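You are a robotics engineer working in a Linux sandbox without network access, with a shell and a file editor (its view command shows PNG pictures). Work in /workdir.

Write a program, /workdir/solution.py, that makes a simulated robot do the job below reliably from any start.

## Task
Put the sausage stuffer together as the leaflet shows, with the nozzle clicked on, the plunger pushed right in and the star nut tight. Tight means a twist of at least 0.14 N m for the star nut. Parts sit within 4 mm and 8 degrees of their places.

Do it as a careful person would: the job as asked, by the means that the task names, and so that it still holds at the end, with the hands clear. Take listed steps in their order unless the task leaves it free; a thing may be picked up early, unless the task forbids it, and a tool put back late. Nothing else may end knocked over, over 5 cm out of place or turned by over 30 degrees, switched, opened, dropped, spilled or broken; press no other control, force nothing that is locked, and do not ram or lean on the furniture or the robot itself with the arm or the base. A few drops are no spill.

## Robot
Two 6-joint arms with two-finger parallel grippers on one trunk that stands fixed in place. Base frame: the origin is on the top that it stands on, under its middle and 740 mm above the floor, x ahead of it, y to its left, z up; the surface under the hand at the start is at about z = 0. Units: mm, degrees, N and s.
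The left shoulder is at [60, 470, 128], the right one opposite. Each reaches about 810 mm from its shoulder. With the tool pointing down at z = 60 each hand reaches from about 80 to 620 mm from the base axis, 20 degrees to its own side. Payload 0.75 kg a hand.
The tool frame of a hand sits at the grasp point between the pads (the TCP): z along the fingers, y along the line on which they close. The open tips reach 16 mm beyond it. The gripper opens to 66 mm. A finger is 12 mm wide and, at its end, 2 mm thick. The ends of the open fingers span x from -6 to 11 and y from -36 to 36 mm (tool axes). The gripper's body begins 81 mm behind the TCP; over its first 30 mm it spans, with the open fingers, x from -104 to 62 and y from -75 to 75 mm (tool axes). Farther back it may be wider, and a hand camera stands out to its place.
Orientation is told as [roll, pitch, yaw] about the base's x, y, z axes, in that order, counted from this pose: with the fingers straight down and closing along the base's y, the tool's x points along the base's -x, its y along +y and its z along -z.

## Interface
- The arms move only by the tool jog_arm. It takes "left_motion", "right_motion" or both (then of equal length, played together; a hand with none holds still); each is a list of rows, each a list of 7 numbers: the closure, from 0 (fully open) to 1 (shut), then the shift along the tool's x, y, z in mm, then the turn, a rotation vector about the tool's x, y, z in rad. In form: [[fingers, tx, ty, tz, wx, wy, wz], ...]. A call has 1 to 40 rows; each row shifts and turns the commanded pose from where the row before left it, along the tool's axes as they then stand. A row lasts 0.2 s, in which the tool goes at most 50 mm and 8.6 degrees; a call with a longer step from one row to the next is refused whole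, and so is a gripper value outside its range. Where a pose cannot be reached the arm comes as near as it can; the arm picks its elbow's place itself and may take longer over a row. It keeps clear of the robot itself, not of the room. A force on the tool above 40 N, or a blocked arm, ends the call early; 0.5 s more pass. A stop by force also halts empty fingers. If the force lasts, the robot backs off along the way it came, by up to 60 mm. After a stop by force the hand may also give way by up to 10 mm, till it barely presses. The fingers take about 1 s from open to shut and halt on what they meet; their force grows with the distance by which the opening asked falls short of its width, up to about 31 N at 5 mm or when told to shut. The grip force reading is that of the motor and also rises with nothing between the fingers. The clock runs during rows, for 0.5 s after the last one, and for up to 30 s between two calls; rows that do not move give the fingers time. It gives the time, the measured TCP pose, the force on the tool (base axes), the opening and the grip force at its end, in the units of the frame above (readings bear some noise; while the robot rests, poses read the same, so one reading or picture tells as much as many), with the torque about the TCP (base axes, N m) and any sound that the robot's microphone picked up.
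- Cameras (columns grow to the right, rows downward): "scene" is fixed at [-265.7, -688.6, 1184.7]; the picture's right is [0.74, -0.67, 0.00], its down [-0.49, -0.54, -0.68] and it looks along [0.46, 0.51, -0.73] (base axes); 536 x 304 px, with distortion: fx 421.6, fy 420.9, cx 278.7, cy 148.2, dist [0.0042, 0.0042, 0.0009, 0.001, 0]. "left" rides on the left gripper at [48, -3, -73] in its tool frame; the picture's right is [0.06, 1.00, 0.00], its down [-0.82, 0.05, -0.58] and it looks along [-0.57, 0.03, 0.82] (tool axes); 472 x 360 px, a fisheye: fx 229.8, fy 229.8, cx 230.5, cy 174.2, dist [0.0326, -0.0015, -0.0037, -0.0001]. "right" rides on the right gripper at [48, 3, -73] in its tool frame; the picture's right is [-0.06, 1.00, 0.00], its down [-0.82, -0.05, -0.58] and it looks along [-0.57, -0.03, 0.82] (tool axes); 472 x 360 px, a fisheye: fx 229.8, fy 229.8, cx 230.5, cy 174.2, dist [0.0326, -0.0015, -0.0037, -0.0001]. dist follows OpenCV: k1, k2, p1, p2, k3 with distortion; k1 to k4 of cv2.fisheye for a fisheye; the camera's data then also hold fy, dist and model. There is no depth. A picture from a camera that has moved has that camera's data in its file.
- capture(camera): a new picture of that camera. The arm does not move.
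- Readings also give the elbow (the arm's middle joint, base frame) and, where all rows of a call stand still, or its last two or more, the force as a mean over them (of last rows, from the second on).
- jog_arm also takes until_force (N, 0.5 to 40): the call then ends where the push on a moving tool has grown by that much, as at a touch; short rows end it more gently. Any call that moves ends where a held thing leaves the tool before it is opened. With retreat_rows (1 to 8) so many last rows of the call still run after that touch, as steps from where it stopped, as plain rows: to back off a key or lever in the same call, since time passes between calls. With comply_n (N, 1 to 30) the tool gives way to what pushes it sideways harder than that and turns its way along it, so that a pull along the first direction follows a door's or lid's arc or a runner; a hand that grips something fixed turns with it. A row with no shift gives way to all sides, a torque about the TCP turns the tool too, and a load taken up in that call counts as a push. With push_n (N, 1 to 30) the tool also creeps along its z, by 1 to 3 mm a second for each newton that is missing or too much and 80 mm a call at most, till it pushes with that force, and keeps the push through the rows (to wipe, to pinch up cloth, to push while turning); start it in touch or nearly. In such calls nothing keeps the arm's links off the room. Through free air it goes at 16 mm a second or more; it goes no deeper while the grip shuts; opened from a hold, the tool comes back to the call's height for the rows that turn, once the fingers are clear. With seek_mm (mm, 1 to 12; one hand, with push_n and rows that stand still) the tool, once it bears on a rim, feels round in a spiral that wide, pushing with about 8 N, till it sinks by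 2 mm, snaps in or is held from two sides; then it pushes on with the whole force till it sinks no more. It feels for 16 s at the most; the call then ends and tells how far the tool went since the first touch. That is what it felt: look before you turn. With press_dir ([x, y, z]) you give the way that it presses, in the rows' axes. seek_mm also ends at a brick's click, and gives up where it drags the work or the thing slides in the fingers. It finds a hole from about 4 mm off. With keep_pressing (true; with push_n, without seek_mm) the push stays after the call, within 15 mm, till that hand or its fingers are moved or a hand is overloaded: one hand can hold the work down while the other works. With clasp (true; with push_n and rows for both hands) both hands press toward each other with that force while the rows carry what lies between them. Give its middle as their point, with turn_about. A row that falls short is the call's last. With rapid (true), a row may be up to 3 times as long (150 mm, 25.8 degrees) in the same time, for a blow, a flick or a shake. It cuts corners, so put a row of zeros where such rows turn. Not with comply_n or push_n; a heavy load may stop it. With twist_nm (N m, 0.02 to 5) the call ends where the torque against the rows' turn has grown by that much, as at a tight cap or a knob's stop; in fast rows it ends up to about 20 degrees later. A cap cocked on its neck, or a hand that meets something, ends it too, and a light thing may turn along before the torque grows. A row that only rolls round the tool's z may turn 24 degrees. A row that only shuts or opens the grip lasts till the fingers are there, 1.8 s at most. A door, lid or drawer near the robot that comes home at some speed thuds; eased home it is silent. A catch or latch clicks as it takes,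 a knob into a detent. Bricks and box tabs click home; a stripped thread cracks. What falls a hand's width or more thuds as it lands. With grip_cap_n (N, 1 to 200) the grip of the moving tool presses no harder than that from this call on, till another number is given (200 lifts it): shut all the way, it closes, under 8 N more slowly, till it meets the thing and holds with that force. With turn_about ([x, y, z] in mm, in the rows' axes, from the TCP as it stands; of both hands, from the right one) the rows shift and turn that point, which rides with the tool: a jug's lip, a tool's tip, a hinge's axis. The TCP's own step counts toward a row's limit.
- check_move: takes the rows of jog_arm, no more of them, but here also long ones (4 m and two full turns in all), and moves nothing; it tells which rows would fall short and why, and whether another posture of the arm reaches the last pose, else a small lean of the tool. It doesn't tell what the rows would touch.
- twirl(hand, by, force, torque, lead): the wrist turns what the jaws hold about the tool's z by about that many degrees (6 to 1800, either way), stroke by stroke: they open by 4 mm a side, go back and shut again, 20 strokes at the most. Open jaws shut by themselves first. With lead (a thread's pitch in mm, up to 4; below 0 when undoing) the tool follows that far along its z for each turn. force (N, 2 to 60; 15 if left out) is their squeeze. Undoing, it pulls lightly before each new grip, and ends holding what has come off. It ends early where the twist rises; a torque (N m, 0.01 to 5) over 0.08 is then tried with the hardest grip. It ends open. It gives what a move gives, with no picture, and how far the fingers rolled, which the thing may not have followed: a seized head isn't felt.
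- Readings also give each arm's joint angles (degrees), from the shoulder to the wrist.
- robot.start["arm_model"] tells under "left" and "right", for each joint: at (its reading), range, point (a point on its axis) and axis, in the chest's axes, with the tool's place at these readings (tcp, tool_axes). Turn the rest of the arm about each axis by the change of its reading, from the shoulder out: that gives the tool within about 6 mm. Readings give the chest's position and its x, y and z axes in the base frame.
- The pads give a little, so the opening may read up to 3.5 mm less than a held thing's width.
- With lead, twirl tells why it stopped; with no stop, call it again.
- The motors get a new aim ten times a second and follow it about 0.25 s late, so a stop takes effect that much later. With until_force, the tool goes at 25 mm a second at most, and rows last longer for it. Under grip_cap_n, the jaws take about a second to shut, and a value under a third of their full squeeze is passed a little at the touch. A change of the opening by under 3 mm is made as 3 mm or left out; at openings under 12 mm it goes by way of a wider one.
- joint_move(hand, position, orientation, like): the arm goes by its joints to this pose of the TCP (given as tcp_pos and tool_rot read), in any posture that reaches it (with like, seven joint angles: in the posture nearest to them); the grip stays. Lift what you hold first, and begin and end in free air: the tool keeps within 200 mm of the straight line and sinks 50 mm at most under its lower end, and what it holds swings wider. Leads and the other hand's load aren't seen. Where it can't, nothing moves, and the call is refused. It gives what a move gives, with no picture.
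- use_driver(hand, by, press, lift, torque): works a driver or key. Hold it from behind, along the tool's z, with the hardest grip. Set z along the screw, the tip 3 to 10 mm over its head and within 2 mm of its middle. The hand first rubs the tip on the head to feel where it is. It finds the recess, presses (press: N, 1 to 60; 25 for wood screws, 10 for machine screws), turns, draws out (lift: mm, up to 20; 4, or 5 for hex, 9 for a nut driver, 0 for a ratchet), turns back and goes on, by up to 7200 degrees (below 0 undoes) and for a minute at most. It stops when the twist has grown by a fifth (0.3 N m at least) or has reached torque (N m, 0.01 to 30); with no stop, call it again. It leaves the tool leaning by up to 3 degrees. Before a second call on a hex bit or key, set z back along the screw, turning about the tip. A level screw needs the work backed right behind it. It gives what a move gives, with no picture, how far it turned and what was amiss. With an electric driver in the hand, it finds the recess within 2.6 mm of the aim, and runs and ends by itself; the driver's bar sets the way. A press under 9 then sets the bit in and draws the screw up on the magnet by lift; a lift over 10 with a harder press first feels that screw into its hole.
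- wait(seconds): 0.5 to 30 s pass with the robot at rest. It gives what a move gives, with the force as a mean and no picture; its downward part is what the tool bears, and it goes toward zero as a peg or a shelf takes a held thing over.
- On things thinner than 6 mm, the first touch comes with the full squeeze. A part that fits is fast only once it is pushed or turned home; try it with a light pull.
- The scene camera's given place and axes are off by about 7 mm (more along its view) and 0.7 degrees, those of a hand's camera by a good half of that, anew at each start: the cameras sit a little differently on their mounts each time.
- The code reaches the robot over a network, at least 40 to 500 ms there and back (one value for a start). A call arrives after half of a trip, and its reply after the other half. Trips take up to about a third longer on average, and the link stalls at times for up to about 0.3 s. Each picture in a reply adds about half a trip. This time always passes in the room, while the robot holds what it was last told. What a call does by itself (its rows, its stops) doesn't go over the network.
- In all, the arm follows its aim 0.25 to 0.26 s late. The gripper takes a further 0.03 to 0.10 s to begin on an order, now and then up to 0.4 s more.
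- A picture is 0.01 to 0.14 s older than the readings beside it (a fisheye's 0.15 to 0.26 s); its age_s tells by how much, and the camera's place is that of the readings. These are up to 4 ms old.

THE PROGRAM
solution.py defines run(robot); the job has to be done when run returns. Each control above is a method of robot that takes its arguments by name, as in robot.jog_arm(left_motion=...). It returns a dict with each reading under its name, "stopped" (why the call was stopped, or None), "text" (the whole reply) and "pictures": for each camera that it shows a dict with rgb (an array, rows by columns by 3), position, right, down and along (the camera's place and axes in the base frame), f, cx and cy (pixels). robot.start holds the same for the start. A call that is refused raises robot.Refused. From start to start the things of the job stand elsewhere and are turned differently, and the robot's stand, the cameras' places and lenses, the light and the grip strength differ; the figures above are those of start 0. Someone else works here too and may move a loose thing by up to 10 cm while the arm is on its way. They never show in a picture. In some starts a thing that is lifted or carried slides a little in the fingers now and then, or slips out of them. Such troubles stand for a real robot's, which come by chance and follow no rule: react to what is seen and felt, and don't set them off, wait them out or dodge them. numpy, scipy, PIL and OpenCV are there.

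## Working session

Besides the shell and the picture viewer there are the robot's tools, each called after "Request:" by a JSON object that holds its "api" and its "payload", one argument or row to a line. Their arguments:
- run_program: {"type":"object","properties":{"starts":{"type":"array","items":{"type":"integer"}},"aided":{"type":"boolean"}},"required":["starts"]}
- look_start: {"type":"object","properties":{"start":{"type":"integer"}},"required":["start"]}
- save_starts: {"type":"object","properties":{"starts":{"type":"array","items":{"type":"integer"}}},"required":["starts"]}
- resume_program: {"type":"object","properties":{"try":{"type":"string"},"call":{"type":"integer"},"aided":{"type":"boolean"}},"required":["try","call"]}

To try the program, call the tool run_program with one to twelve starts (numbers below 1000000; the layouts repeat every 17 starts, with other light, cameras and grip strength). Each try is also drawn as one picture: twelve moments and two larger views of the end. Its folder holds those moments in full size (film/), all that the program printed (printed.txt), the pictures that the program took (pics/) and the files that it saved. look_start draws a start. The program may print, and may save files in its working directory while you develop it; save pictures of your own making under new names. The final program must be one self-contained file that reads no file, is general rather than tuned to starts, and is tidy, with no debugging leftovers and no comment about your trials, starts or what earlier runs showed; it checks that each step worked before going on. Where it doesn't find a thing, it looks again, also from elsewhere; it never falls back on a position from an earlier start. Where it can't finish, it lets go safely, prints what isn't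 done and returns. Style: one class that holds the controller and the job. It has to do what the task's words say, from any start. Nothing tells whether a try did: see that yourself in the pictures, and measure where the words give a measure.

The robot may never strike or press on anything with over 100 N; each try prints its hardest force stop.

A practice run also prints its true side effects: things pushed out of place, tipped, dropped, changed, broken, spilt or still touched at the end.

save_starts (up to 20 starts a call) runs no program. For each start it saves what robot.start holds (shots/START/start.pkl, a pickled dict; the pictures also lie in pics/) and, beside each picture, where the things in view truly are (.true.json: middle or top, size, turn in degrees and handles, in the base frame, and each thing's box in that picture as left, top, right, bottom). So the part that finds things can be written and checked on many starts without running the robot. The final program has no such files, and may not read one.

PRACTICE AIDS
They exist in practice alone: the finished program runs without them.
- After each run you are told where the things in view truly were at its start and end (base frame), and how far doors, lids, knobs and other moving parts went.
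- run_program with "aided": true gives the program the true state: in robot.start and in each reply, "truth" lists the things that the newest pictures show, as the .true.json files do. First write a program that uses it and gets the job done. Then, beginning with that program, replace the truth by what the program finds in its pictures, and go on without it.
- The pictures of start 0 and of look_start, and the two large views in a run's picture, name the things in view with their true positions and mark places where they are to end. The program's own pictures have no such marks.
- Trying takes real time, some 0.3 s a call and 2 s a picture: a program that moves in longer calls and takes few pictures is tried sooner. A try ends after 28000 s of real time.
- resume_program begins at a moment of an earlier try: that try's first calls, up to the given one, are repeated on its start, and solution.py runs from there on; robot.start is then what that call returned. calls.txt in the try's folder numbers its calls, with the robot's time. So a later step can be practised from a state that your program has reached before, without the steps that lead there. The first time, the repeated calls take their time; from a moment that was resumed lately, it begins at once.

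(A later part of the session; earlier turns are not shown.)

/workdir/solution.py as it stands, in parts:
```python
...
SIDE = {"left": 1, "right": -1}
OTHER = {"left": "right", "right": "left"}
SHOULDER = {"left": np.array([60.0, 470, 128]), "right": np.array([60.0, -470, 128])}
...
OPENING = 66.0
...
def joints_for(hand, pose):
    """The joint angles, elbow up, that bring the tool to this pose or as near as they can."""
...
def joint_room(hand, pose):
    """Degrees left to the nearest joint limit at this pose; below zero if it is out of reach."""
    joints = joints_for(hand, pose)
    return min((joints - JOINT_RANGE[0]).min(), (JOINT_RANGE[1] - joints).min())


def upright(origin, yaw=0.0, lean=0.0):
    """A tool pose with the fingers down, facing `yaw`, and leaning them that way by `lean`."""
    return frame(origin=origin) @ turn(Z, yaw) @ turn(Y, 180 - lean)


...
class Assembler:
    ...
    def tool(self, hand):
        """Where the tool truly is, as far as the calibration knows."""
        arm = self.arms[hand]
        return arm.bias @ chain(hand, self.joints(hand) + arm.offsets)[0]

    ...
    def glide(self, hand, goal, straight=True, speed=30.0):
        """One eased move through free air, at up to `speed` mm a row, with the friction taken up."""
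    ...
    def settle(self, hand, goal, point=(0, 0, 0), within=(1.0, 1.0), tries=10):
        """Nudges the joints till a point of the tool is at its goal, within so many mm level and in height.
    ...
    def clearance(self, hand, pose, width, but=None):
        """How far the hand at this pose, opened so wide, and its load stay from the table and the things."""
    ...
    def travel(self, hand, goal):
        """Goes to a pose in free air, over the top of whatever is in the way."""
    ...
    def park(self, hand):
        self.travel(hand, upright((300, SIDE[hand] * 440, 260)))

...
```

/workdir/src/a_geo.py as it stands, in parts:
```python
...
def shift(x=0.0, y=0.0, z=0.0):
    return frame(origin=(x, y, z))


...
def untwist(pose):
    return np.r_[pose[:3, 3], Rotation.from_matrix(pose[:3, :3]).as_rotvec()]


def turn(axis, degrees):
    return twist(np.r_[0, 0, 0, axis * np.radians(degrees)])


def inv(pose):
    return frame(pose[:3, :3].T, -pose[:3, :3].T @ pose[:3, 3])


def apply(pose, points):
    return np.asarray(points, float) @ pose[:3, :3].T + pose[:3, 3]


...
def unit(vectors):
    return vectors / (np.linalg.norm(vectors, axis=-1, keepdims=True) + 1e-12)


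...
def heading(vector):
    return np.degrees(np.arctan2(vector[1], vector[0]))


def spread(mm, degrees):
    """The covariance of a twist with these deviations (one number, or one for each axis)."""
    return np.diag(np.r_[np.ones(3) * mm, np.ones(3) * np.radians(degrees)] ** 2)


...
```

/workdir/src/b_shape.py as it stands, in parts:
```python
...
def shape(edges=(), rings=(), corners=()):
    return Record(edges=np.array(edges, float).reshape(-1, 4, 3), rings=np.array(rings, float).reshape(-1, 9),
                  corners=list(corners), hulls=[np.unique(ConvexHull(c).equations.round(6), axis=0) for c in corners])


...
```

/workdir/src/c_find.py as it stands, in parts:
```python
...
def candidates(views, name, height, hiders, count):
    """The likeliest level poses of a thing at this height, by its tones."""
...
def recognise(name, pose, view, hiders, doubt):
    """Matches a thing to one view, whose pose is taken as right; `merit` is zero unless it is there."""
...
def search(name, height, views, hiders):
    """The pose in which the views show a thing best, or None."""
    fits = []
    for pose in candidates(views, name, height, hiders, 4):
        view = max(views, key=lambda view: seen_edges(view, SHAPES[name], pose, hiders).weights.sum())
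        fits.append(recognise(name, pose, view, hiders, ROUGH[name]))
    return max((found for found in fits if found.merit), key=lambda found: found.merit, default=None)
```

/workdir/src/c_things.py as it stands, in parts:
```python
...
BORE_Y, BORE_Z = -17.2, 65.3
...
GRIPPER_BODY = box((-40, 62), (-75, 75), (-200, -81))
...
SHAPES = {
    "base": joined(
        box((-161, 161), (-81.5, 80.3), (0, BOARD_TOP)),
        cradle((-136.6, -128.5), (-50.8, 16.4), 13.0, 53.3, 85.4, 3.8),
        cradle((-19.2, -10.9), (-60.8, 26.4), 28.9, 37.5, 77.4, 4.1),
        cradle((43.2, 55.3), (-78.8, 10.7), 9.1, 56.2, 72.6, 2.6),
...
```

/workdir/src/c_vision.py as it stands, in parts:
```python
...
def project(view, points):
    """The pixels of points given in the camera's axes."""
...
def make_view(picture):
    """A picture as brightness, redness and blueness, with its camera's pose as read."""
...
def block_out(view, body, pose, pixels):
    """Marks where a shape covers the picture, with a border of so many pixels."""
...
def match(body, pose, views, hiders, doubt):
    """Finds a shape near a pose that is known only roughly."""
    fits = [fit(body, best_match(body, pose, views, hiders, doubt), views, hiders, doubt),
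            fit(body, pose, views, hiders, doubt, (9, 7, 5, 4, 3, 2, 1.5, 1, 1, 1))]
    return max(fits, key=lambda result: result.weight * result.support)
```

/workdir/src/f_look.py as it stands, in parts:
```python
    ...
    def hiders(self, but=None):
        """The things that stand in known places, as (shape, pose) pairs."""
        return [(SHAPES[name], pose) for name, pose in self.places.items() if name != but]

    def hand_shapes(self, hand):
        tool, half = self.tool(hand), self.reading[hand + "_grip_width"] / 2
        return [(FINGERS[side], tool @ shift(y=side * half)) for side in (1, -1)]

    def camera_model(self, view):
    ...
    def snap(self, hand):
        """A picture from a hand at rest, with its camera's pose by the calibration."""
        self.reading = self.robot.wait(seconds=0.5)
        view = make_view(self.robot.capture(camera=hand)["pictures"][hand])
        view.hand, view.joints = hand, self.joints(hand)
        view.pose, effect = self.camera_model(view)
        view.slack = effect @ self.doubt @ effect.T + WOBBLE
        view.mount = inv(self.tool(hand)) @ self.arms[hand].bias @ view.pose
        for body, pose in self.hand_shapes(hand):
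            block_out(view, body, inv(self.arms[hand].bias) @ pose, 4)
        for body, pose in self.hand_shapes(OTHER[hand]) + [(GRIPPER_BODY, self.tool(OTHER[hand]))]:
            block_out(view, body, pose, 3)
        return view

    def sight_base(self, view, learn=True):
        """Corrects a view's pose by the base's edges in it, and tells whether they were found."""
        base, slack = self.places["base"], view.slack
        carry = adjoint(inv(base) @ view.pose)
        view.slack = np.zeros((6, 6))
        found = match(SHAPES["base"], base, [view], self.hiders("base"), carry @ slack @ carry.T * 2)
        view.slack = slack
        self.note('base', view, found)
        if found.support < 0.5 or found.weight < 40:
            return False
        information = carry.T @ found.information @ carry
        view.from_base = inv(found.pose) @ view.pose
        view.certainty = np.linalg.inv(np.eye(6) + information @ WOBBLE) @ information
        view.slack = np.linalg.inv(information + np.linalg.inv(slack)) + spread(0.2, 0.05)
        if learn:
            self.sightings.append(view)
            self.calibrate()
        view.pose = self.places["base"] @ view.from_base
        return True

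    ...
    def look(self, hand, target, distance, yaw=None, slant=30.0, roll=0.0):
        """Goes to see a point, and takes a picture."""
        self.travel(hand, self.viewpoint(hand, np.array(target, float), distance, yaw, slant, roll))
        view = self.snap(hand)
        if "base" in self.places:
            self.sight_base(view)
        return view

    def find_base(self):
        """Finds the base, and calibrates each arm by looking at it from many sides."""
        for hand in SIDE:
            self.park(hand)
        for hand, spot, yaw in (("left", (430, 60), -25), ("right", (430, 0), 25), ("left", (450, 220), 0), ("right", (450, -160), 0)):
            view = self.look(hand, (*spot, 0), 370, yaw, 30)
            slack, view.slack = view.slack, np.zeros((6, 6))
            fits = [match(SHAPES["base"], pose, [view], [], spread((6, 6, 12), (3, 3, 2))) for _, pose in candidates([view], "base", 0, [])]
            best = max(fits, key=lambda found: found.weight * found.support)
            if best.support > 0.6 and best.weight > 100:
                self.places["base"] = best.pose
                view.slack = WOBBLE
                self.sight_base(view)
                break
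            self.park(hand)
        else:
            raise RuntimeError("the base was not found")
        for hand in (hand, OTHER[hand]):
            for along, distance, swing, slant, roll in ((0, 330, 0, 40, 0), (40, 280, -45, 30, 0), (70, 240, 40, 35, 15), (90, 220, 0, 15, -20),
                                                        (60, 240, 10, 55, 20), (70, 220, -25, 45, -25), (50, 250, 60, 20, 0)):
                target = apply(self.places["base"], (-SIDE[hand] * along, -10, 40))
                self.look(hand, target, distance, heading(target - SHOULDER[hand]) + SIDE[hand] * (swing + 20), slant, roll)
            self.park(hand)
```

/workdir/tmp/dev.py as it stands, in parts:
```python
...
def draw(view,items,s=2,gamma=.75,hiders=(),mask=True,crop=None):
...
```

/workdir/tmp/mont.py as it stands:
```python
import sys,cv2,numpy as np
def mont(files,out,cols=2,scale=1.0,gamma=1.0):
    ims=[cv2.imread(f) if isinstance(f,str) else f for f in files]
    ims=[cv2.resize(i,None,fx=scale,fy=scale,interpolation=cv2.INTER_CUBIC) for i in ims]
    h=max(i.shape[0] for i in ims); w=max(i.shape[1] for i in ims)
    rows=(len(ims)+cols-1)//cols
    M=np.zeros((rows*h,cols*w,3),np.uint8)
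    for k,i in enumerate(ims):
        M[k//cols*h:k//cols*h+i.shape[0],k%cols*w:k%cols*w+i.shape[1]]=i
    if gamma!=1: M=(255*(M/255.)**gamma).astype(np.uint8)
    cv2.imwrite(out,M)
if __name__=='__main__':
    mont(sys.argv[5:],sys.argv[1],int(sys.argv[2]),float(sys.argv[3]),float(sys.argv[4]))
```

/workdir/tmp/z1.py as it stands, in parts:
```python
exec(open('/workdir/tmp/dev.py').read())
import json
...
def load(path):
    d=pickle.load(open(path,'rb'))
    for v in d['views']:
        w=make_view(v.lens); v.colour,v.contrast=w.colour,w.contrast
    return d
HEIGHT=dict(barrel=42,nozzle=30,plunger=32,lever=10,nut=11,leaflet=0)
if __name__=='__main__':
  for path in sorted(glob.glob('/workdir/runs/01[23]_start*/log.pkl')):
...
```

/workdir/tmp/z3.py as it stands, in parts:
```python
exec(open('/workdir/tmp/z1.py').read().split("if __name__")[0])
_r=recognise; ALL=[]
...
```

```bash
cd /workdir; python3 - <<'EOF'
s=open('src/f_look.py').read()
s=s.replace('''        return [(SHAPES[name], pose) for name, pose in self.places.items() if name != but]
''','''        return [(SHAPES[name], pose) for name, pose in self.places.items() if name != but]

    def loads(self):
        """What the hands hold, as (shape, pose) pairs."""
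        return [(SHAPES[arm.load], self.tool(hand) @ arm.grip) for hand, arm in self.arms.items() if arm.load]
''')
s=s.replace('''        view = make_view(self.robot.capture(camera=hand)["pictures"][hand])
''','''        self.arms[hand].bias = np.eye(4)
        view = make_view(self.robot.capture(camera=hand)["pictures"][hand])
''')
s=s.replace('''        view.mount = inv(self.tool(hand)) @ self.arms[hand].bias @ view.pose
        for body, pose in self.hand_shapes(hand):
            block_out(view, body, inv(self.arms[hand].bias) @ pose, 4)
        for body, pose in self.hand_shapes(OTHER[hand]) + [(GRIPPER_BODY, self.tool(OTHER[hand]))]:
            block_out(view, body, pose, 3)
''','''        for body, pose in self.hand_shapes(hand) + self.hand_shapes(OTHER[hand]) + [(GRIPPER_BODY, self.tool(OTHER[hand]))]:
            block_out(view, body, pose, 4)
''')
s=s.replace('''[view], self.hiders("base"), carry''','''[view], self.hiders("base") + self.loads(), carry''')
s=s.replace('''            self.sightings.append(view)
''','''            self.sightings.append(Record(**{key: vars(view)[key] for key in ("hand", "joints", "read", "from_base", "certainty")}))
''')
s=s.replace('''            slack, view.slack = view.slack, np.zeros((6, 6))
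            fits = [match(SHAPES["base"], pose, [view], [], spread((6, 6, 12), (3, 3, 2))) for _, pose in candidates([view], "base", 0, [])]
            best = max(fits, key=lambda found: found.weight * found.support)
            if best.support > 0.6 and best.weight > 100:
                self.places["base"] = best.pose
''','''            found = search("base", 0, [view], [])
            if found and found.support > 0.6 and found.weight > 100:
                self.places["base"] = found.pose
''')
s=s.replace('''        """Finds the base, and calibrates each arm by looking at it from many sides."""
''','''        """Finds the base and the leaflet, and calibrates each arm by looking at the base from many sides."""
        views = []
''')
s=s.replace('''                self.look(hand, target, distance, heading(target - SHOULDER[hand]) + SIDE[hand] * (swing + 20), slant, roll)
            self.park(hand)
''','''                views.append(self.look(hand, target, distance, heading(target - SHOULDER[hand]) + SIDE[hand] * (swing + 20), slant, roll))
            self.park(hand)
        found = search("leaflet", 0, views, self.hiders())
        if found:
            self.places["leaflet"] = found.pose
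''')
open('src/f_look.py','w').write(s)
s=open('src/c_things.py').read()
s+='''PAD = np.array([3.3, 0.0, 7.0])    # where the pads' ends bear on a part, in tool axes
# For each part: the height at which it is looked for, its width in the grip, how far the fingers
# open for it, where along it and facing which way it is taken, and the lean that suits the hand.
PARTS = {
    "barrel": Record(height=40, width=56, gape=66, spots=(0,), yaws=(0,), lean=10, round=True),
    "nozzle": Record(height=28, width=34.4, gape=56, spots=(24,), yaws=(0,), lean=20, round=True),
    "plunger": Record(height=30, width=16.4, gape=44, spots=(0, 10), yaws=(180,), lean=20, round=False),
    "lever": Record(height=8, width=24, gape=48, spots=(0, -10, 10), yaws=(180,), lean=5, round=False),
    "nut": Record(height=11, width=29, gape=52, spots=(0,), yaws=range(0, 360, 60), lean=15, round=False),
}
'''
open('src/c_things.py','w').write(s)
EOF
cat > src/g_hand.py <<'EOF'

    def locate(self, name):
        """Searches for a part: first where it was seen last, then all over the table."""
        last = self.places.pop(name, None)
        spots = [("left", (200, 190)), ("left", (230, 400)), ("left", (470, 340)), ("right", (220, -90)), ("right", (460, -270))]
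        if last is not None:
            spots.sort(key=lambda spot: np.linalg.norm(spot[1] - last[:2, 3]))
            spots.insert(0, (spots[0][0], last[:2, 3]))
        for hand, spot in spots:
            self.park(OTHER[hand])
            view = self.look(hand, (*spot, 0), 330, slant=20)
            found = search(name, PARTS[name].height, [view], self.hiders())
            if found:
                self.places[name] = found.pose
                return
        raise RuntimeError(f"the {name} was not found")

    def survey(self):
        views = []
        for hand, spots in (("right", ((220, -90), (460, -270))), ("left", ((470, 340), (230, 400), (200, 190)))):
            self.park(OTHER[hand])
            views += [self.look(hand, (*spot, 0), 330, slant=20) for spot in spots]
        for name, part in PARTS.items():
            found = search(name, part.height, views, self.hiders())
            if found:
                self.places[name] = found.pose
                self.note(name, found.pose[:3, 3], heading(found.pose[:, 0]), found.support)

    # ------------------------------------------------------------ taking and holding

    def fingers(self, hand, width, **options):
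        """Opens or shuts the grip to this width."""
        arm = self.arms[hand]
        arm.closure = 1 - width / OPENING
        self.reading = self.robot.jog_arm(**{hand + "_motion": [[arm.closure, 0, 0, 0, 0, 0, 0]] * 3}, **options)

    def strain(self, hand, pose):
        """How ill a tool pose suits the arm: near a joint's limit or full stretch it moves less well."""
        room = joint_room(hand, pose)
        return np.inf if room < 3 else (max(0, 12 - room) / 8) ** 2 + (max(0, 70 - joints_for(hand, pose)[2]) / 22) ** 2

    def plan_grip(self, name, hand, goals):
        """The best way for a hand to take a part and bring it to these poses.

        Gives the cost, the tool's pose in the part's axes and the roll about the part's axis with which it is taken.
        """
        part, place, options = PARTS[name], self.places[name], []
        for spot, yaw, lean, roll in itertools.product(part.spots, part.yaws, range(-10, 41, 5), range(-30, 31, 5)):
            hold = upright((spot, 0, 0), yaw, lean) @ shift(*-PAD)
            take = place @ turn(X, roll) @ hold
            cost = abs(spot - part.spots[0]) / 20 + ((lean - part.lean) / 15) ** 2 + (roll / (15 if part.round else 6)) ** 2
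            cost += max(self.strain(hand, pose) for pose in (take, shift(z=60) @ take))
            options.append((cost + max(self.strain(hand, goal @ hold) for goal in goals), take, hold))
        options.sort(key=lambda option: option[0])
        for cost, take, hold in options[:60]:
            if cost < np.inf and self.clearance(hand, take, part.gape, name) > 0:
                return Record(cost=cost, hold=hold, take=inv(place) @ take)
        return None

    def spot(self, name, hand, doubt):
        """Measures where a lying part is, from where the hand stands. Tells whether it was there."""
        view = self.snap(hand)
        found = recognise(name, self.places[name], view, self.hiders(name), doubt)
        self.note("spot", view, found, name)
        if found.merit:
            self.places[name] = found.pose
        return found.merit > 0

    def pick(self, name, hand, goals):
        """Takes a part and lifts it. Tells whether the hand holds it."""
        part, arm = PARTS[name], self.arms[hand]
        plan = self.plan_grip(name, hand, goals)
        self.note("plan", plan.cost, dd(plan.hold), dd(plan.take))
        self.park(OTHER[hand])
        self.fingers(hand, OPENING)
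        self.travel(hand, shift(z=80) @ self.places[name] @ plan.take)
        if not self.spot(name, hand, spread((6, 5, 5), (0.1 if part.round else 3, 2, 3))):
            return False
        self.fingers(hand, part.gape)
        for height in (38, 0):
            goal = shift(z=height) @ self.places[name] @ plan.take
            self.glide(hand, goal, speed=15)
            self.settle(hand, goal, PAD, (1.0, 1.5))
            if not self.spot(name, hand, spread(2, (0.1 if part.round else 1.5, 1, 1))):
                self.glide(hand, shift(z=80 - height) @ self.tool(hand), speed=15)
                return False
        self.settle(hand, self.places[name] @ plan.take, PAD, (1.2, 1.5))
        self.fingers(hand, 0)
        self.note("shut", self.reading[hand + "_grip_width"], self.reading[hand + "_finger_force"], dd(inv(self.places[name] @ plan.take) @ self.tool(hand)))
        arm.load, arm.grip = name, inv(self.tool(hand)) @ self.places.pop(name) @ inv(plan.hold @ inv(plan.take))
        self.glide(hand, shift(z=60) @ self.tool(hand), speed=15)
        return self.gauge(hand)

    def gauge(self, hand, view=None):
        """Measures how the held part sits in the fingers. Tells whether it is still there."""
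        arm = self.arms[hand]
        view = view or self.snap(hand)
        part = PARTS[arm.load]
        found = recognise(arm.load, self.tool(hand) @ arm.grip, view, [], spread((2.5, 1, 2.5), (0.1 if part.round else 2, 4, 1.5)))
        self.note("gauge", view, found, arm.load, self.reading[hand + "_grip_width"], dd(inv(self.tool(hand) @ arm.grip) @ found.pose))
        if not found.merit or abs(self.reading[hand + "_grip_width"] - part.width) > 5:
            return False
        arm.grip = inv(self.tool(hand)) @ found.pose
        return True

    def orient(self, hand):
        """Measures the hand against the base, and the held part against the hand."""
        view = self.snap(hand)
        model = view.pose
        view.slack = view.slack + spread(1.5, 0.4)
        if not self.sight_base(view, learn=False):
            raise RuntimeError("the base is out of sight")
        self.arms[hand].bias = view.pose @ inv(model)
        self.note("bias", dd(inv(self.tool(hand)) @ self.arms[hand].bias @ self.tool(hand)))
        if self.arms[hand].load and not self.gauge(hand, view):
            raise RuntimeError("the part has slipped")
        return view

    def bring(self, hand, goal, point=(0, 0, 0), within=(0.7, 1.5)):
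        """Brings a point of the held part to where it is in this pose."""
        grip = self.arms[hand].grip
        self.glide(hand, goal @ inv(grip), speed=10)
        self.settle(hand, goal @ inv(grip), apply(grip, point), within)
        self.note("bring", dd(inv(goal) @ self.tool(hand) @ grip), self.reading[hand + "_force"])
EOF
cat > mk.sh <<'EOF'
cd /workdir; cat src/[a-h]_*.py "$@" > solution.py; python3 -m py_compile solution.py
EOF
cat > tmp/dbg.py <<'EOF'


import pickle, time as _time, base64, zlib, traceback
np.set_printoptions(suppress=True,linewidth=200,precision=1)
def dd(T): return untwist(T)*[1,1,1,57.3,57.3,57.3]
import builtins
_out=open('dbg.txt','w')
def print(*a,**k): builtins.print(*[round(float(x),2) if isinstance(x,(float,np.floating)) else x for x in a],**k,file=_out); _out.flush()
class Proxy:
    def __init__(s,r): s._r=r; s.n=0; s.start=r.start; s.Refused=r.Refused; s.calls=[]
    def __getattr__(s,k):
        f=getattr(s._r,k)
        def g(**a):
            r=f(**a); s.n+=1
            s.calls.append((s.n,k,a,{q:x for q,x in r.items() if q not in('pictures','truth')}))
            extra=[l for l in r['text'].split('\n') if not l.startswith(('time_s','left_','right_','chest','left joints','right joints'))]
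            if (extra and k!='capture') or r['stopped']: print('   [%d] TEXT'%s.n,r['stopped'],extra)
            return r
        return g
class Dev(Assembler):
    log=[]
    def __init__(s,robot):
        super().__init__(Proxy(robot))
        if 'STATE' in globals():
            st=pickle.loads(zlib.decompress(base64.b64decode(STATE))); s.robot.n=st.pop('n'); vars(s).update(st)
            s.reading=s.robot._r.start
            if 'left_tcp_pos' not in s.reading: s.reading=st['reading']
    def mark(s,tag):
        st={k:v for k,v in vars(s).items() if k not in('robot',)}; st['n']=s.robot.n
        st['reading']={k:x for k,x in s.reading.items() if k not in('pictures','truth')}
        pickle.dump(st,open('state_%s.pkl'%tag,'wb')); print('MARK',tag,'call',s.robot.n,'t=%.0f'%s.reading['time_s'])
    def note(s,tag,view=None,found=None,*more):
        if isinstance(view,Record) and hasattr(view,'lens'):
            name='base' if tag=='base' else more[0]
            view.fits=getattr(view,'fits',[])+[(name,inv(view.pose)@found.pose)]
            if tag=='base': print('  base#%d %s sup %.2f w %d'%(view.n,view.hand,found.support,found.weight),dd(inv(s.places['base'])@found.pose))
            else: print('  %s#%d sup %.2f w %d like %.2f'%(tag,view.n,found.support,found.weight,getattr(found,'likeness',-1)),found.pose[:3,3],'yaw %.1f pitch %.1f roll %.1f'%(heading(found.pose[:,0]),np.degrees(np.arcsin(found.pose[2,0])),np.degrees(np.arcsin(found.pose[2,1]))),*more)
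        else: print('%.0fs [%d]'%(s.reading['time_s'],s.robot.n),tag,*[x for x in (view,found,*more) if x is not None])
    def snap(s,hand):
        v=super().snap(hand); v.n=len(s.log); v.reading={k:x for k,x in s.reading.items() if k!='pictures'}; v.places=dict(s.places)
        v.arms=pickle.loads(pickle.dumps(s.arms)); s.log.append(v); return v
    def dump(s):
        for v in s.log: v.colour=v.contrast=v.edge_maps=v.tones=None
        pickle.dump(dict(views=s.log,places=s.places,arms=s.arms,calls=s.robot.calls),open('log.pkl','wb'))
def run(robot):
    a=Dev(robot); t=_time.process_time()
    try: script(a)
    except Exception: print(traceback.format_exc()); builtins.print(traceback.format_exc()[-300:])
    finally: a.dump(); print('cpu',_time.process_time()-t)
EOF
cat > tmp/x3.py <<'EOF'
def script(a):
    a.find_base(); a.survey(); a.mark('survey')
    B=a.places['base']; seat=B@shift(-76,BORE_Y,BORE_Z)
    h='left'
    for yaw,sl,d in((0,20,200),(50,30,190),(-50,30,190),(90,10,220),(0,55,200)):
        try: a.look(h,a.places['barrel'][:3,3],d,heading(a.places['barrel'][:,0])+yaw,sl).tag='barrel'
        except RuntimeError: pass
    assert a.pick('barrel',h,[seat,shift(z=60)@seat])
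    a.mark('held')
    a.travel(h,shift(z=65)@seat@shift(4)@inv(a.arms[h].grip))
    a.orient(h); a.bring(h,shift(z=58)@seat@shift(4)); a.orient(h)
    a.bring(h,shift(z=32)@seat@shift(4)); a.orient(h); a.mark('over')
    a.bring(h,shift(z=30)@seat@shift(1)); a.orient(h)
    a.bring(h,shift(z=15)@seat); a.orient(h)
    a.bring(h,shift(z=2)@seat); a.orient(h)
    a.places['barrel']=a.tool(h)@a.arms[h].grip; a.arms[h].load=None
    a.fingers(h,OPENING); a.glide(h,shift(z=70)@a.tool(h),speed=15)
    a.mark('barrel')
    for yaw,sl,d in((0,20,200),(50,30,190),(90,30,190),(90,10,220),(0,55,200)):
        v=a.look(h,a.places['barrel'][:3,3],d,heading(a.places['barrel'][:,0])+yaw,sl); v.tag='seated'
        f=recognise('barrel',a.places['barrel'],v,a.hiders('barrel'),spread(2,(.1,1,1))); a.note('seated',v,f,'barrel',dd(inv(seat)@f.pose))
EOF
sed -i "s/^ORDER=.*/ORDER=['a_geo','b_shape','c_things','c_vision','c_find','d_arm','e_motion','f_look','g_hand','h_job']/" tmp/dev.py
cat > mk.sh <<'EOF'
cd /workdir; cat src/a_geo.py src/b_shape.py src/c_things.py src/c_vision.py src/c_find.py src/[d-h]_*.py "$@" > solution.py; python3 -m py_compile solution.py
EOF
sh mk.sh tmp/dbg.py tmp/x3.py
```

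```text
(no output)
```

Request:
{"api": "run_program", "payload": {
  "starts": [0,2],
  "aided": true
}}

```text
start 0: the program ran to its end; ended at 198 s after 120 calls; force stops 0; side effects: st barrel is still touched; picture: runs/014_start0/film.png
truly, at the start (base frame, mm): stuffer barrel middle [273.0, 259.0, 42.0], turned 10.0 degrees; plunger middle [308.0, -132.0, 33.0], turned -83.0 degrees; stuffer lever middle [570.0, -306.0, 8.0], turned -90.0 degrees; sausage nozzle middle [446.0, 379.0, 30.0], turned -141.0 degrees; star nut middle [448.0, 276.0, 11.0], turned 154.0 degrees; plunger rest middle [307.0, -124.0, 14.0], turned -83.0 degrees; barrel rest middle [269.0, 260.0, 15.0], turned -80.0 degrees; nozzle rest middle [444.0, 374.0, 13.0], turned -121.0 degrees; lever rest middle [561.0, -272.0, 8.0], turned 180.0 degrees; leaflet middle [703.0, 117.0, 133.0], turned -89.0 degrees
truly, at the end (base frame, mm): stuffer barrel middle [272.0, 260.0, 99.0], turned 7.0 degrees; plunger middle [308.0, -132.0, 33.0], turned -83.0 degrees; stuffer lever middle [570.0, -306.0, 8.0], turned -90.0 degrees; sausage nozzle middle [446.0, 379.0, 30.0], turned -141.0 degrees; star nut middle [448.0, 276.0, 11.0], turned 154.0 degrees; barrel rest middle [269.0, 261.0, 15.0], turned -80.0 degrees; nozzle rest middle [444.0, 374.0, 13.0], turned -121.0 degrees; plunger rest middle [307.0, -124.0, 14.0], turned -83.0 degrees; lever rest middle [561.0, -272.0, 8.0], turned 180.0 degrees; leaflet middle [703.0, 117.0, 133.0], turned -89.0 degrees
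Traceback (most recent call last):
  File "solution.py", line 1000, in run
    try: script(a)
         ~~~~~~^^^
  File "solution.py", line 1010, in script
    assert a.pick('barrel',h,[seat,shift(z=60)@seat])
           ~~~~~~^^^^^^^^^^^^^^^^^^^^^^^^^^^^^^^^^^^^
AssertionError

start 2: the program ran to its end; ended at 224 s after 158 calls; force stops 0; side effects: st barrel is still touched; picture: runs/014_start2/film.png
truly, at the start (base frame, mm): stuffer barrel middle [192.0, 253.0, 42.0], turned 30.0 degrees; plunger middle [279.0, -96.0, 33.0], turned -53.0 degrees; stuffer lever middle [455.0, -230.0, 8.0], turned -106.0 degrees; sausage nozzle middle [327.0, 401.0, 30.0], turned -75.0 degrees; star nut middle [550.0, 393.0, 11.0], turned -100.0 degrees; barrel rest middle [188.0, 253.0, 15.0], turned -60.0 degrees; nozzle rest middle [330.0, 397.0, 13.0], turned -55.0 degrees; leaflet middle [691.0, 198.0, 133.0], turned -92.0 degrees
truly, at the end (base frame, mm): stuffer barrel middle [420.0, 216.0, 83.0], turned -41.0 degrees; plunger middle [279.0, -96.0, 33.0], turned -53.0 degrees; stuffer lever middle [455.0, -230.0, 8.0], turned -106.0 degrees; sausage nozzle middle [327.0, 401.0, 30.0], turned -75.0 degrees; nozzle rest middle [330.0, 397.0, 13.0], turned -55.0 degrees; barrel rest middle [188.0, 253.0, 15.0], turned -59.0 degrees; leaflet middle [691.0, 198.0, 133.0], turned -92.0 degrees; plunger rest middle [274.0, -90.0, 14.0], turned -53.0 degrees; lever rest middle [496.0, -181.0, 8.0], turned -160.0 degrees
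in run
    try: script(a)
         ~~~~~~^^^
  File "solution.py", line 1017, in script
    a.bring(h,shift(z=2)@seat); a.orient(h)
                                ~~~~~~~~^^^
  File "solution.py", line 945, in orient
    raise RuntimeError("the part has slipped")
RuntimeError: the part has slipped
```

```bash
cd /workdir; tail -n +16 runs/014_start0/dbg.txt | cut -c1-220 | head -40; tail -n +16 runs/014_start2/dbg.txt | cut -c1-220
cat > tmp/sv.py <<'EOF'
# usage: sv.py run idx... ; draws logged views with their fits
exec(open('/workdir/tmp/dev.py').read())
a=sys.argv[1:]; s=2; cols=3; half=None
while a[0][0]=='-':
    if a[0]=='-s': s=int(a[1])
    if a[0]=='-c': cols=int(a[1])
    if a[0]=='-w': half=[int(x) for x in a[1].split(',')]
    a=a[2:]
ims=[]
for x in a:
    if 'start' in x: d=pickle.load(open(f'/workdir/runs/{x}/log.pkl','rb')); continue
    raw=x.endswith('r'); v=d['views'][int(x.rstrip('r'))]
    im=draw(v,[] if raw else [(SHAPES[n],v.pose@T) for n,T in dict(getattr(v,'fits',[])).items()],s,mask=not raw)
    if half: im=np.ascontiguousarray(im[half[1]*s:half[3]*s,half[0]*s:half[2]*s])
    cv2.putText(im,x,(5,18),0,.6,(0,255,255),2); ims.append(im)
mont(ims,'/workdir/tmp/a.png',min(cols,len(ims)))
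EOF
```

```text
  base#15 right sup 0.73 w 212 [-1.4 -0.3  0.  -0.   0.1  0.1]
  base#16 right sup 0.71 w 31 [ 2.8 -4.7  2.4  0.3 -0.2  0.5]
  base#17 left sup 0.83 w 46 [ 0.   0.1  0.4  0.  -0.   0. ]
  base#18 left sup 0.75 w 92 [ 0.5 -0.1  0.7  0.  -0.1 -0.1]
  base#19 left sup 0.75 w 181 [ 0.4  0.3 -0.3 -0.   0.   0.1]
125s [69] barrel [272.1 258.4  38.3] -80.43 0.66
125s [69] nozzle [444.  377.8  32.8] -121.05 0.92
125s [69] plunger [ 304.6 -133.    30.9] -83.61 0.83
125s [69] lever [ 569.4 -306.1    1.5] -92.3 0.76
125s [69] nut [446.5 276.8   9.4] 27.35 0.65
MARK survey call 69 t=125
  base#20 left sup 0.73 w 186 [-0.   0.1  0.9  0.  -0.1 -0. ]
  base#21 left sup 0.75 w 243 [-0.4 -1.   0.9 -0.3 -0.2  0.2]
  base#22 left sup 0.77 w 145 [-1.   0.   0.9 -0.1 -0.   0.1]
  base#23 left sup 0.79 w 95 [-0.4 -0.  -0.3  0.   0.1  0. ]
  base#24 left sup 0.71 w 102 [ 0.2  0.6  0.4  0.  -0.1  0.1]
168s [89] plan 0.04 [  2.    0.    7.5   0.  170.    0. ] [  2.    0.    7.5   0.  170.   -0. ]
  spot#25 sup 0.58 w 136 like 0.69 [271.8 258.7  39.6] yaw -80.1 pitch -0.2 roll -0.0 barrel
  spot#26 sup 0.63 w 189 like 0.58 [272.  258.8  39.8] yaw -80.2 pitch -0.4 roll -0.0 barrel
  spot#27 sup 0.64 w 209 like 0.46 [271.9 258.7  40.1] yaw -80.1 pitch -0.3 roll -0.0 barrel
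195s [117] shut 54.8 31.1 [-0.7  0.4  0.2  0.3  0.4  0.4]
  gauge#28 sup 0.62 w 199 like 0.34 [271.5 259.4  97. ] yaw -80.2 pitch -0.5 roll -0.5 barrel 54.8 [ 0.3  1.3 -0.1  0.  -0.2  0.2]
Traceback (most recent call last):
  File "solution.py", line 1000, in run
    try: script(a)
         ~~~~~~^^^
  File "solution.py", line 1010, in script
    assert a.pick('barrel',h,[seat,shift(z=60)@seat])
           ~~~~~~^^^^^^^^^^^^^^^^^^^^^^^^^^^^^^^^^^^^
AssertionError

cpu 24.0
  base#15 right sup 0.76 w 202 [-4.6 -3.8  2.1 -0.2  0.5  0.2]
  base#16 right sup 0.88 w 3 [ 2.1 -3.  -5.3 -0.1 -0.6  0.2]
  base#17 left sup 0.82 w 143 [-0.2 -0.9  1.8 -0.2  0.1 -0. ]
  base#18 left sup 0.82 w 191 [ 1.2 -1.   1.1 -0.  -0.1 -0.1]
  base#19 left sup 0.84 w 165 [ 0.3  0.7 -0.1  0.1 -0.1  0.1]
116s [69] barrel [194.  252.4  38.9] -59.32 0.61
116s [69] nozzle [328.9 400.1  30.4] -54.81 0.95
116s [69] plunger [281.3 -96.   29.5] -52.54 0.81
116s [69] lever [ 455.5 -231.     4.8] -105.81 0.9
116s [69] nut [547.1 393.   11.5] -4.91 0.81
MARK survey call 69 t=116
  base#20 left sup 0.83 w 185 [-0.6 -0.   0.5 -0.1  0.   0. ]
  base#21 left sup 0.80 w 255 [ 0.  -0.1 -0.1 -0.   0.1  0. ]
  base#22 left sup 0.73 w 152 [-0.1  0.   0.2  0.   0.3  0.1]
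  base#23 left sup 0.79 w 115 [ 0.7 -0.1 -0.2  0.   0.  -0.1]
  base#24 left sup 0.82 w 192 [-0.2  0.3  0.2  0.   0.   0.1]
159s [89] plan 0.8 [  3.3   0.    7.    0.  180.    0. ] [  3.3   0.    7.   -0.  180.    0. ]
  spot#25 sup 0.65 w 159 like 0.75 [194.1 252.3  40.1] yaw -59.2 pitch 0.2 roll 0.0 barrel
  spot#26 sup 0.63 w 195 like 0.84 [194.3 252.6  40.4] yaw -59.3 pitch -0.0 roll 0.0 barrel
  spot#27 sup 0.62 w 189 like 0.88 [194.5 252.9  40.6] yaw -59.3 pitch 0.0 roll 0.0 barrel
177s [106] shut 54.8 24.8 [ 0.2  0.   1.5  0.   0.2 -0.1]
  gauge#28 sup 0.68 w 197 like 0.91 [193.1 255.9 100.2] yaw -59.3 pitch -0.2 roll 0.2 barrel 54.8 [-0.2  0.3 -0.2 -0.  -0.2  0.3]
MARK held call 109 t=180
  base#29 left sup 0.86 w 94 [ 0.2  1.5  0.   0.1  0.1 -0.1]
185s [112] bias [ 0.4 -1.3  0.1  0.1 -0.1 -0.1]
  gauge#29 sup 0.69 w 200 like 0.97 [419.7 214.6 129.5] yaw -89.5 pitch -0.2 roll -1.0 barrel 54.8 [ 0.   0.2  0.2 -0.1  0.3 -0.1]
193s [121] bring [ 0.2  0.1  0.3 -0.1  0.   0.2] [4.3, -3.2, -1.4]
  base#30 left sup 0.88 w 127 [ 0.1  1.5  0.1  0.   0.1 -0.1]
194s [123] bias [ 0.3 -1.4  0.2  0.  -0.1 -0.1]
  gauge#30 sup 0.69 w 200 like 0.97 [421.8 214.8 124.1] yaw -89.5 pitch -0.1 roll 0.0 barrel 54.8 [-0.1  0.1  0.4 -0.  -0.   0.1]
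196s [124] bring [-0.1 -0.5 -0.6 -0.2  0.3 -0.5] [0.4, 0.2, -0.1]
  base#31 left sup 0.86 w 189 [ 0.5  1.1 -0.   0.1 -0.1 -0.1]
197s [126] bias [ 0.3 -1.1 -0.1  0.1  0.1 -0.1]
  gauge#31 sup 0.68 w 198 like 0.96 [421.1 215.1  96.9] yaw -90.2 pitch -0.6 roll -0.3 barrel 54.8 [ 0.  -0.5 -0.1  0.   0.1 -0. ]
MARK over call 126 t=197
201s [130] bring [-0.4 -0.4 -0.6 -0.6  0.2  0.2] [-1.5, -0.3, -5.1]
  base#32 left sup 0.86 w 176 [ 0.3  1.5  0.   0.2 -0.1 -0.1]
202s [132] bias [ 0.1 -1.3 -0.1  0.2  0.1 -0.1]
  gauge#32 sup 0.69 w 199 like 0.97 [422.1 218.1  95.9] yaw -89.6 pitch -0.2 roll -0.6 barrel 54.8 [-0.1  0.3 -0.1 -0.  -0.1  0.1]
212s [143] bring [ 1.5 -0.6  0.5  0.6 -0.6 -0.5] [7.1, -12.1, 5.5]
  base#33 left sup 0.83 w 209 [ 0.4  1.3  0.1  0.1 -0.2 -0.1]
213s [145] bias [ 0.1 -1.3 -0.1  0.1  0.2 -0.1]
  gauge#33 sup 0.72 w 230 like 0.92 [421.4 216.6  81.6] yaw -89.9 pitch -8.4 roll 0.9 barrel 54.8 [0.8 0.1 0.4 0.2 8.8 0.3]
223s [156] bring [-3.7  0.3 -1.4 -0.2  0.2  0.4] [-19.4, 17.7, 10.9]
  base#34 left sup 0.68 w 219 [ 0.2  1.3  0.4 -0.1 -0.1 -0. ]
224s [158] bias [ 0.1 -1.5  0.3 -0.1  0.1 -0. ]
  gauge#34 sup 0.39 w 123 like 0.77 [422.3 221.7  73.2] yaw -88.1 pitch 4.9 roll -0.2 barrel 51.1 [ 0.5  0.4  7.3 -0.2 -4.9  1.3]
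Traceback (most recent call last):
  File "solution.py", line 1000, in run
    try: script(a)
         ~~~~~~^^^
  File "solution.py", line 1017, in script
    a.bring(h,shift(z=2)@seat); a.orient(h)
                                ~~~~~~~~^^^
  File "solution.py", line 945, in orient
    raise RuntimeError("the part has slipped")
RuntimeError: the part has slipped

cpu 28.25
```

```bash
cd /workdir; python3 tmp/sv.py -c 2 014_start2 30 32 33 33r
```

```text
(no output)
```

View /workdir/tmp/a.png

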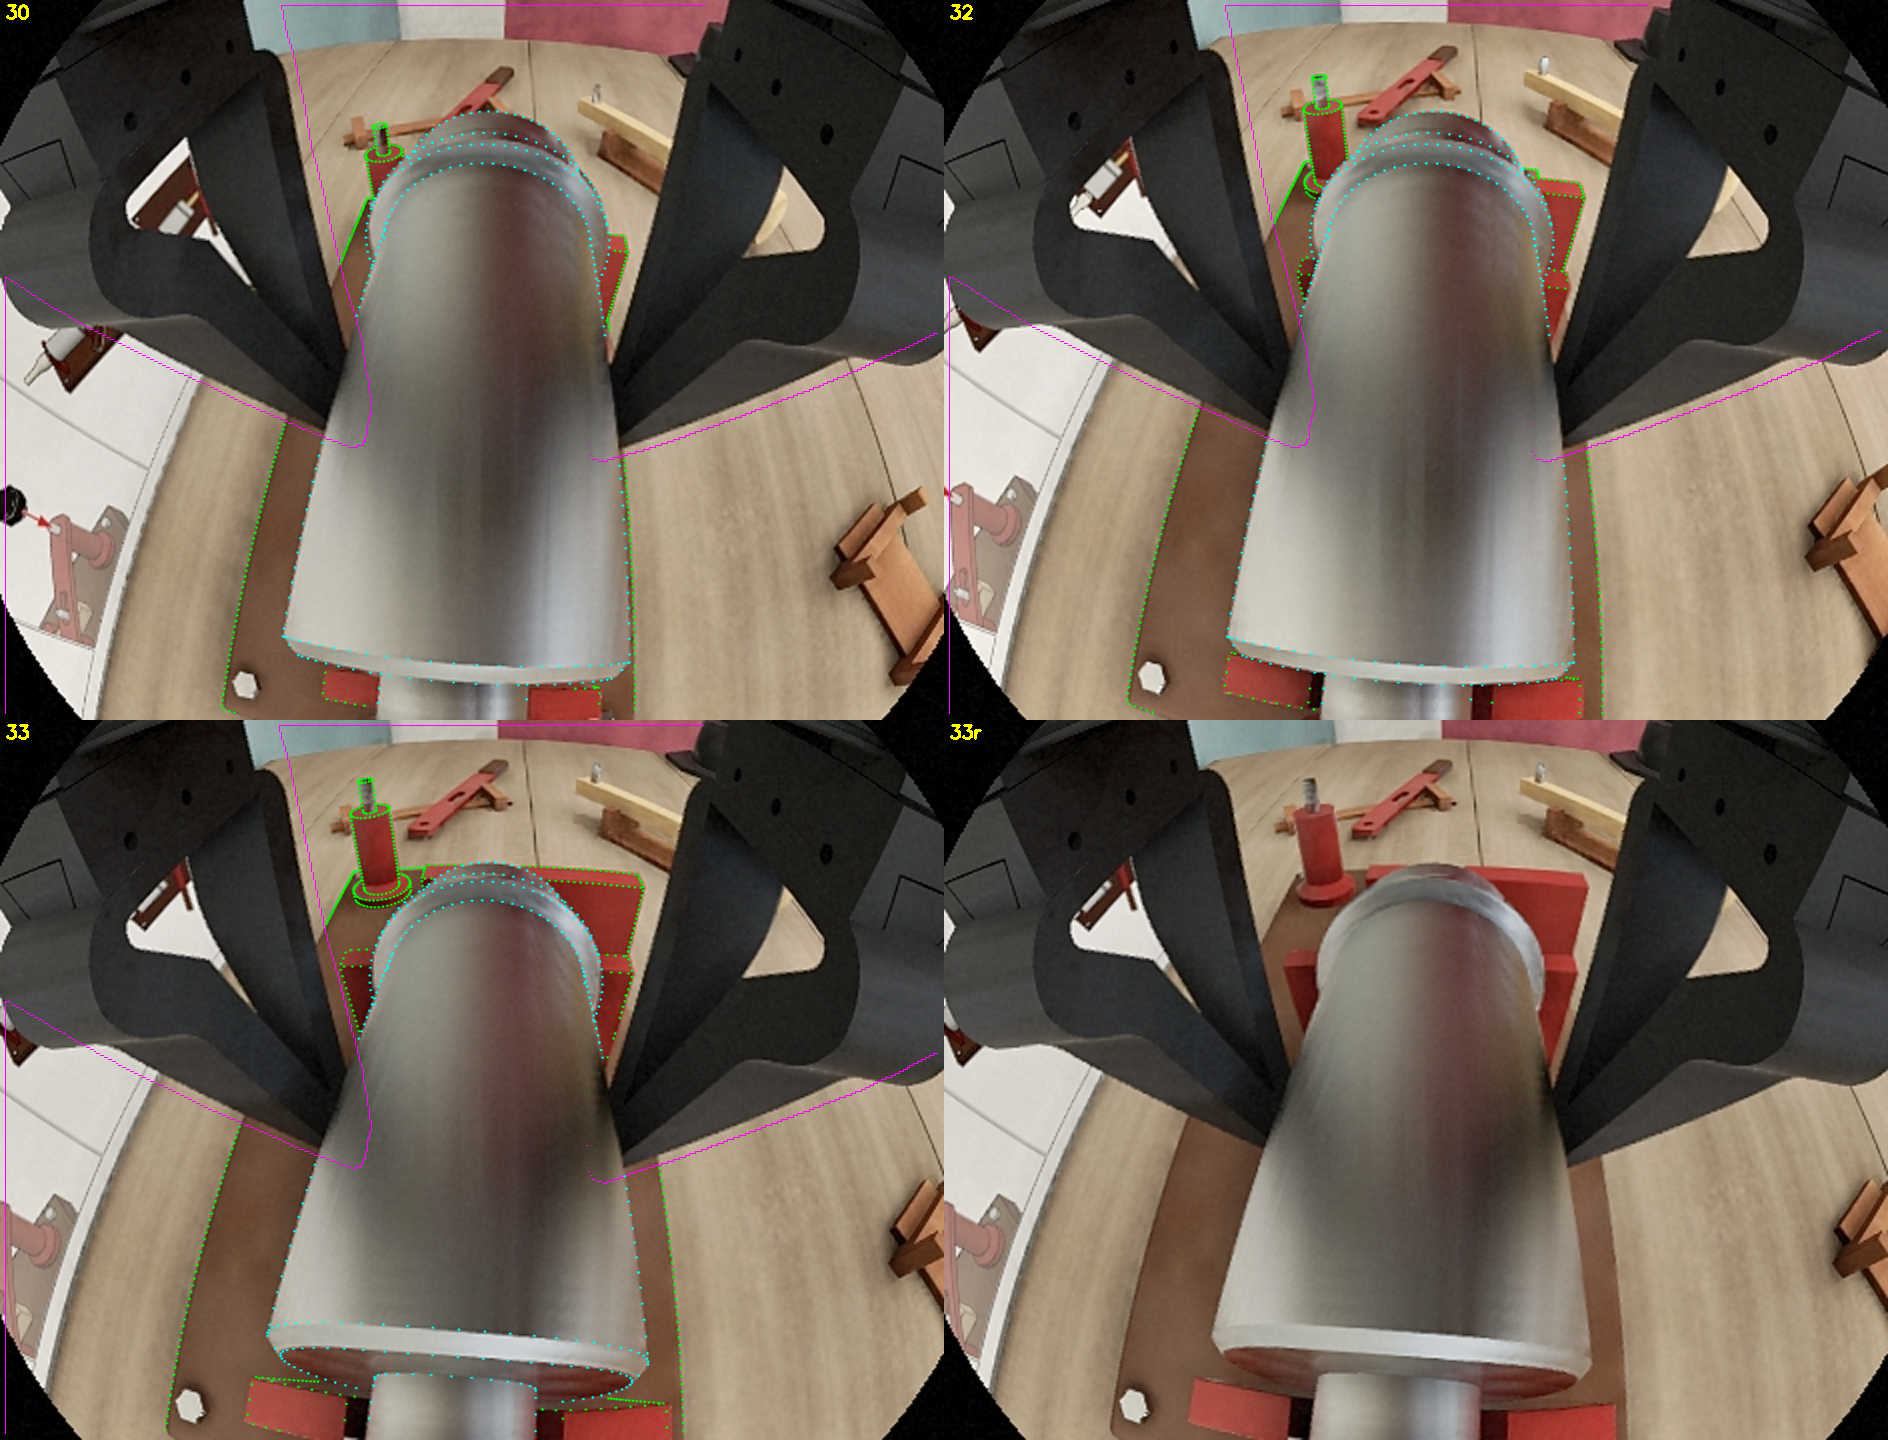

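```bash
cd /workdir; cat > tmp/z4.py <<'EOF'
exec(open('/workdir/tmp/z1.py').read().split("if __name__")[0])
def rect(v,T,xs,ys,s=10,plane=None):
    eye=apply(inv(T),v.pose[:3,3]); 
    side=unit(np.cross(X,eye*[0,1,1])) if plane is None else plane
    gx,gy=np.meshgrid(np.arange(xs[0],xs[1],1/s),np.arange(ys[0],ys[1],1/s))
    P=gx[...,None]*X+gy[...,None]*side
    im=cv2.remap(np.ascontiguousarray(v.lens['rgb'][:,:,::-1]),project(v,apply(inv(v.pose)@T,P)).astype(np.float32),None,cv2.INTER_CUBIC)
    for x in range(int(np.ceil(xs[0]/5))*5,xs[1],5):
        c=int((x-xs[0])*s); im[:12 if x%10 else 22,c]=(0,0,255); im[-12:,c]=(0,0,255); im[::6,c]=(0,255,0)
        if x%10==0: cv2.putText(im,str(x),(c+2,32),0,.45,(0,0,255),1)
    for y in range(int(np.ceil(ys[0]/5))*5,ys[1],5):
        im[int((y-ys[0])*s),::6]=(0,255,0)
    cv2.putText(im,'eye %d %d'%(eye[0],np.hypot(*eye[1:])),(5,im.shape[0]-18),0,.5,(0,0,0),1)
    return im
if __name__=='__main__':
  ims=[]
  for run in('014_start0','014_start2'):
    d=load(f'/workdir/runs/{run}/log.pkl')
    for k in (20,21,22,23,25,26):
        v=d['views'][k]; f=recognise('barrel',v.places['barrel'],v,[],spread(2,(.1,1,1)))
        print(run,k,f.support,f.pose[:3,3]); ims.append(rect(v,f.pose,(-85,-40),(-32,32),7))
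  mont(ims,'tmp/a.png',6)
EOF
python3 tmp/z4.py
```

```text
014_start0 20 0.5993195552401132 [271.28 258.88  39.17]
014_start0 21 0.6173038858079251 [273.02 258.87  38.63]
014_start0 22 0.6798503155977224 [272.42 258.17  38.45]
014_start0 23 0.6138005065592103 [271.29 259.45  37.79]
014_start0 25 0.5817357051450045 [271.79 258.63  39.45]
014_start0 26 0.6315499628022023 [271.99 258.84  39.8 ]
014_start2 20 0.6444054220689254 [194.31 251.89  39.54]
014_start2 21 0.6332391655175317 [193.64 252.53  40.15]
014_start2 22 0.6547366062488765 [194.73 252.14  40.  ]
014_start2 23 0.6365531715983841 [193.11 252.48  38.72]
014_start2 25 0.6470917754845408 [194.16 252.3   39.97]
014_start2 26 0.6333581560216334 [194.26 252.62  40.37]
```

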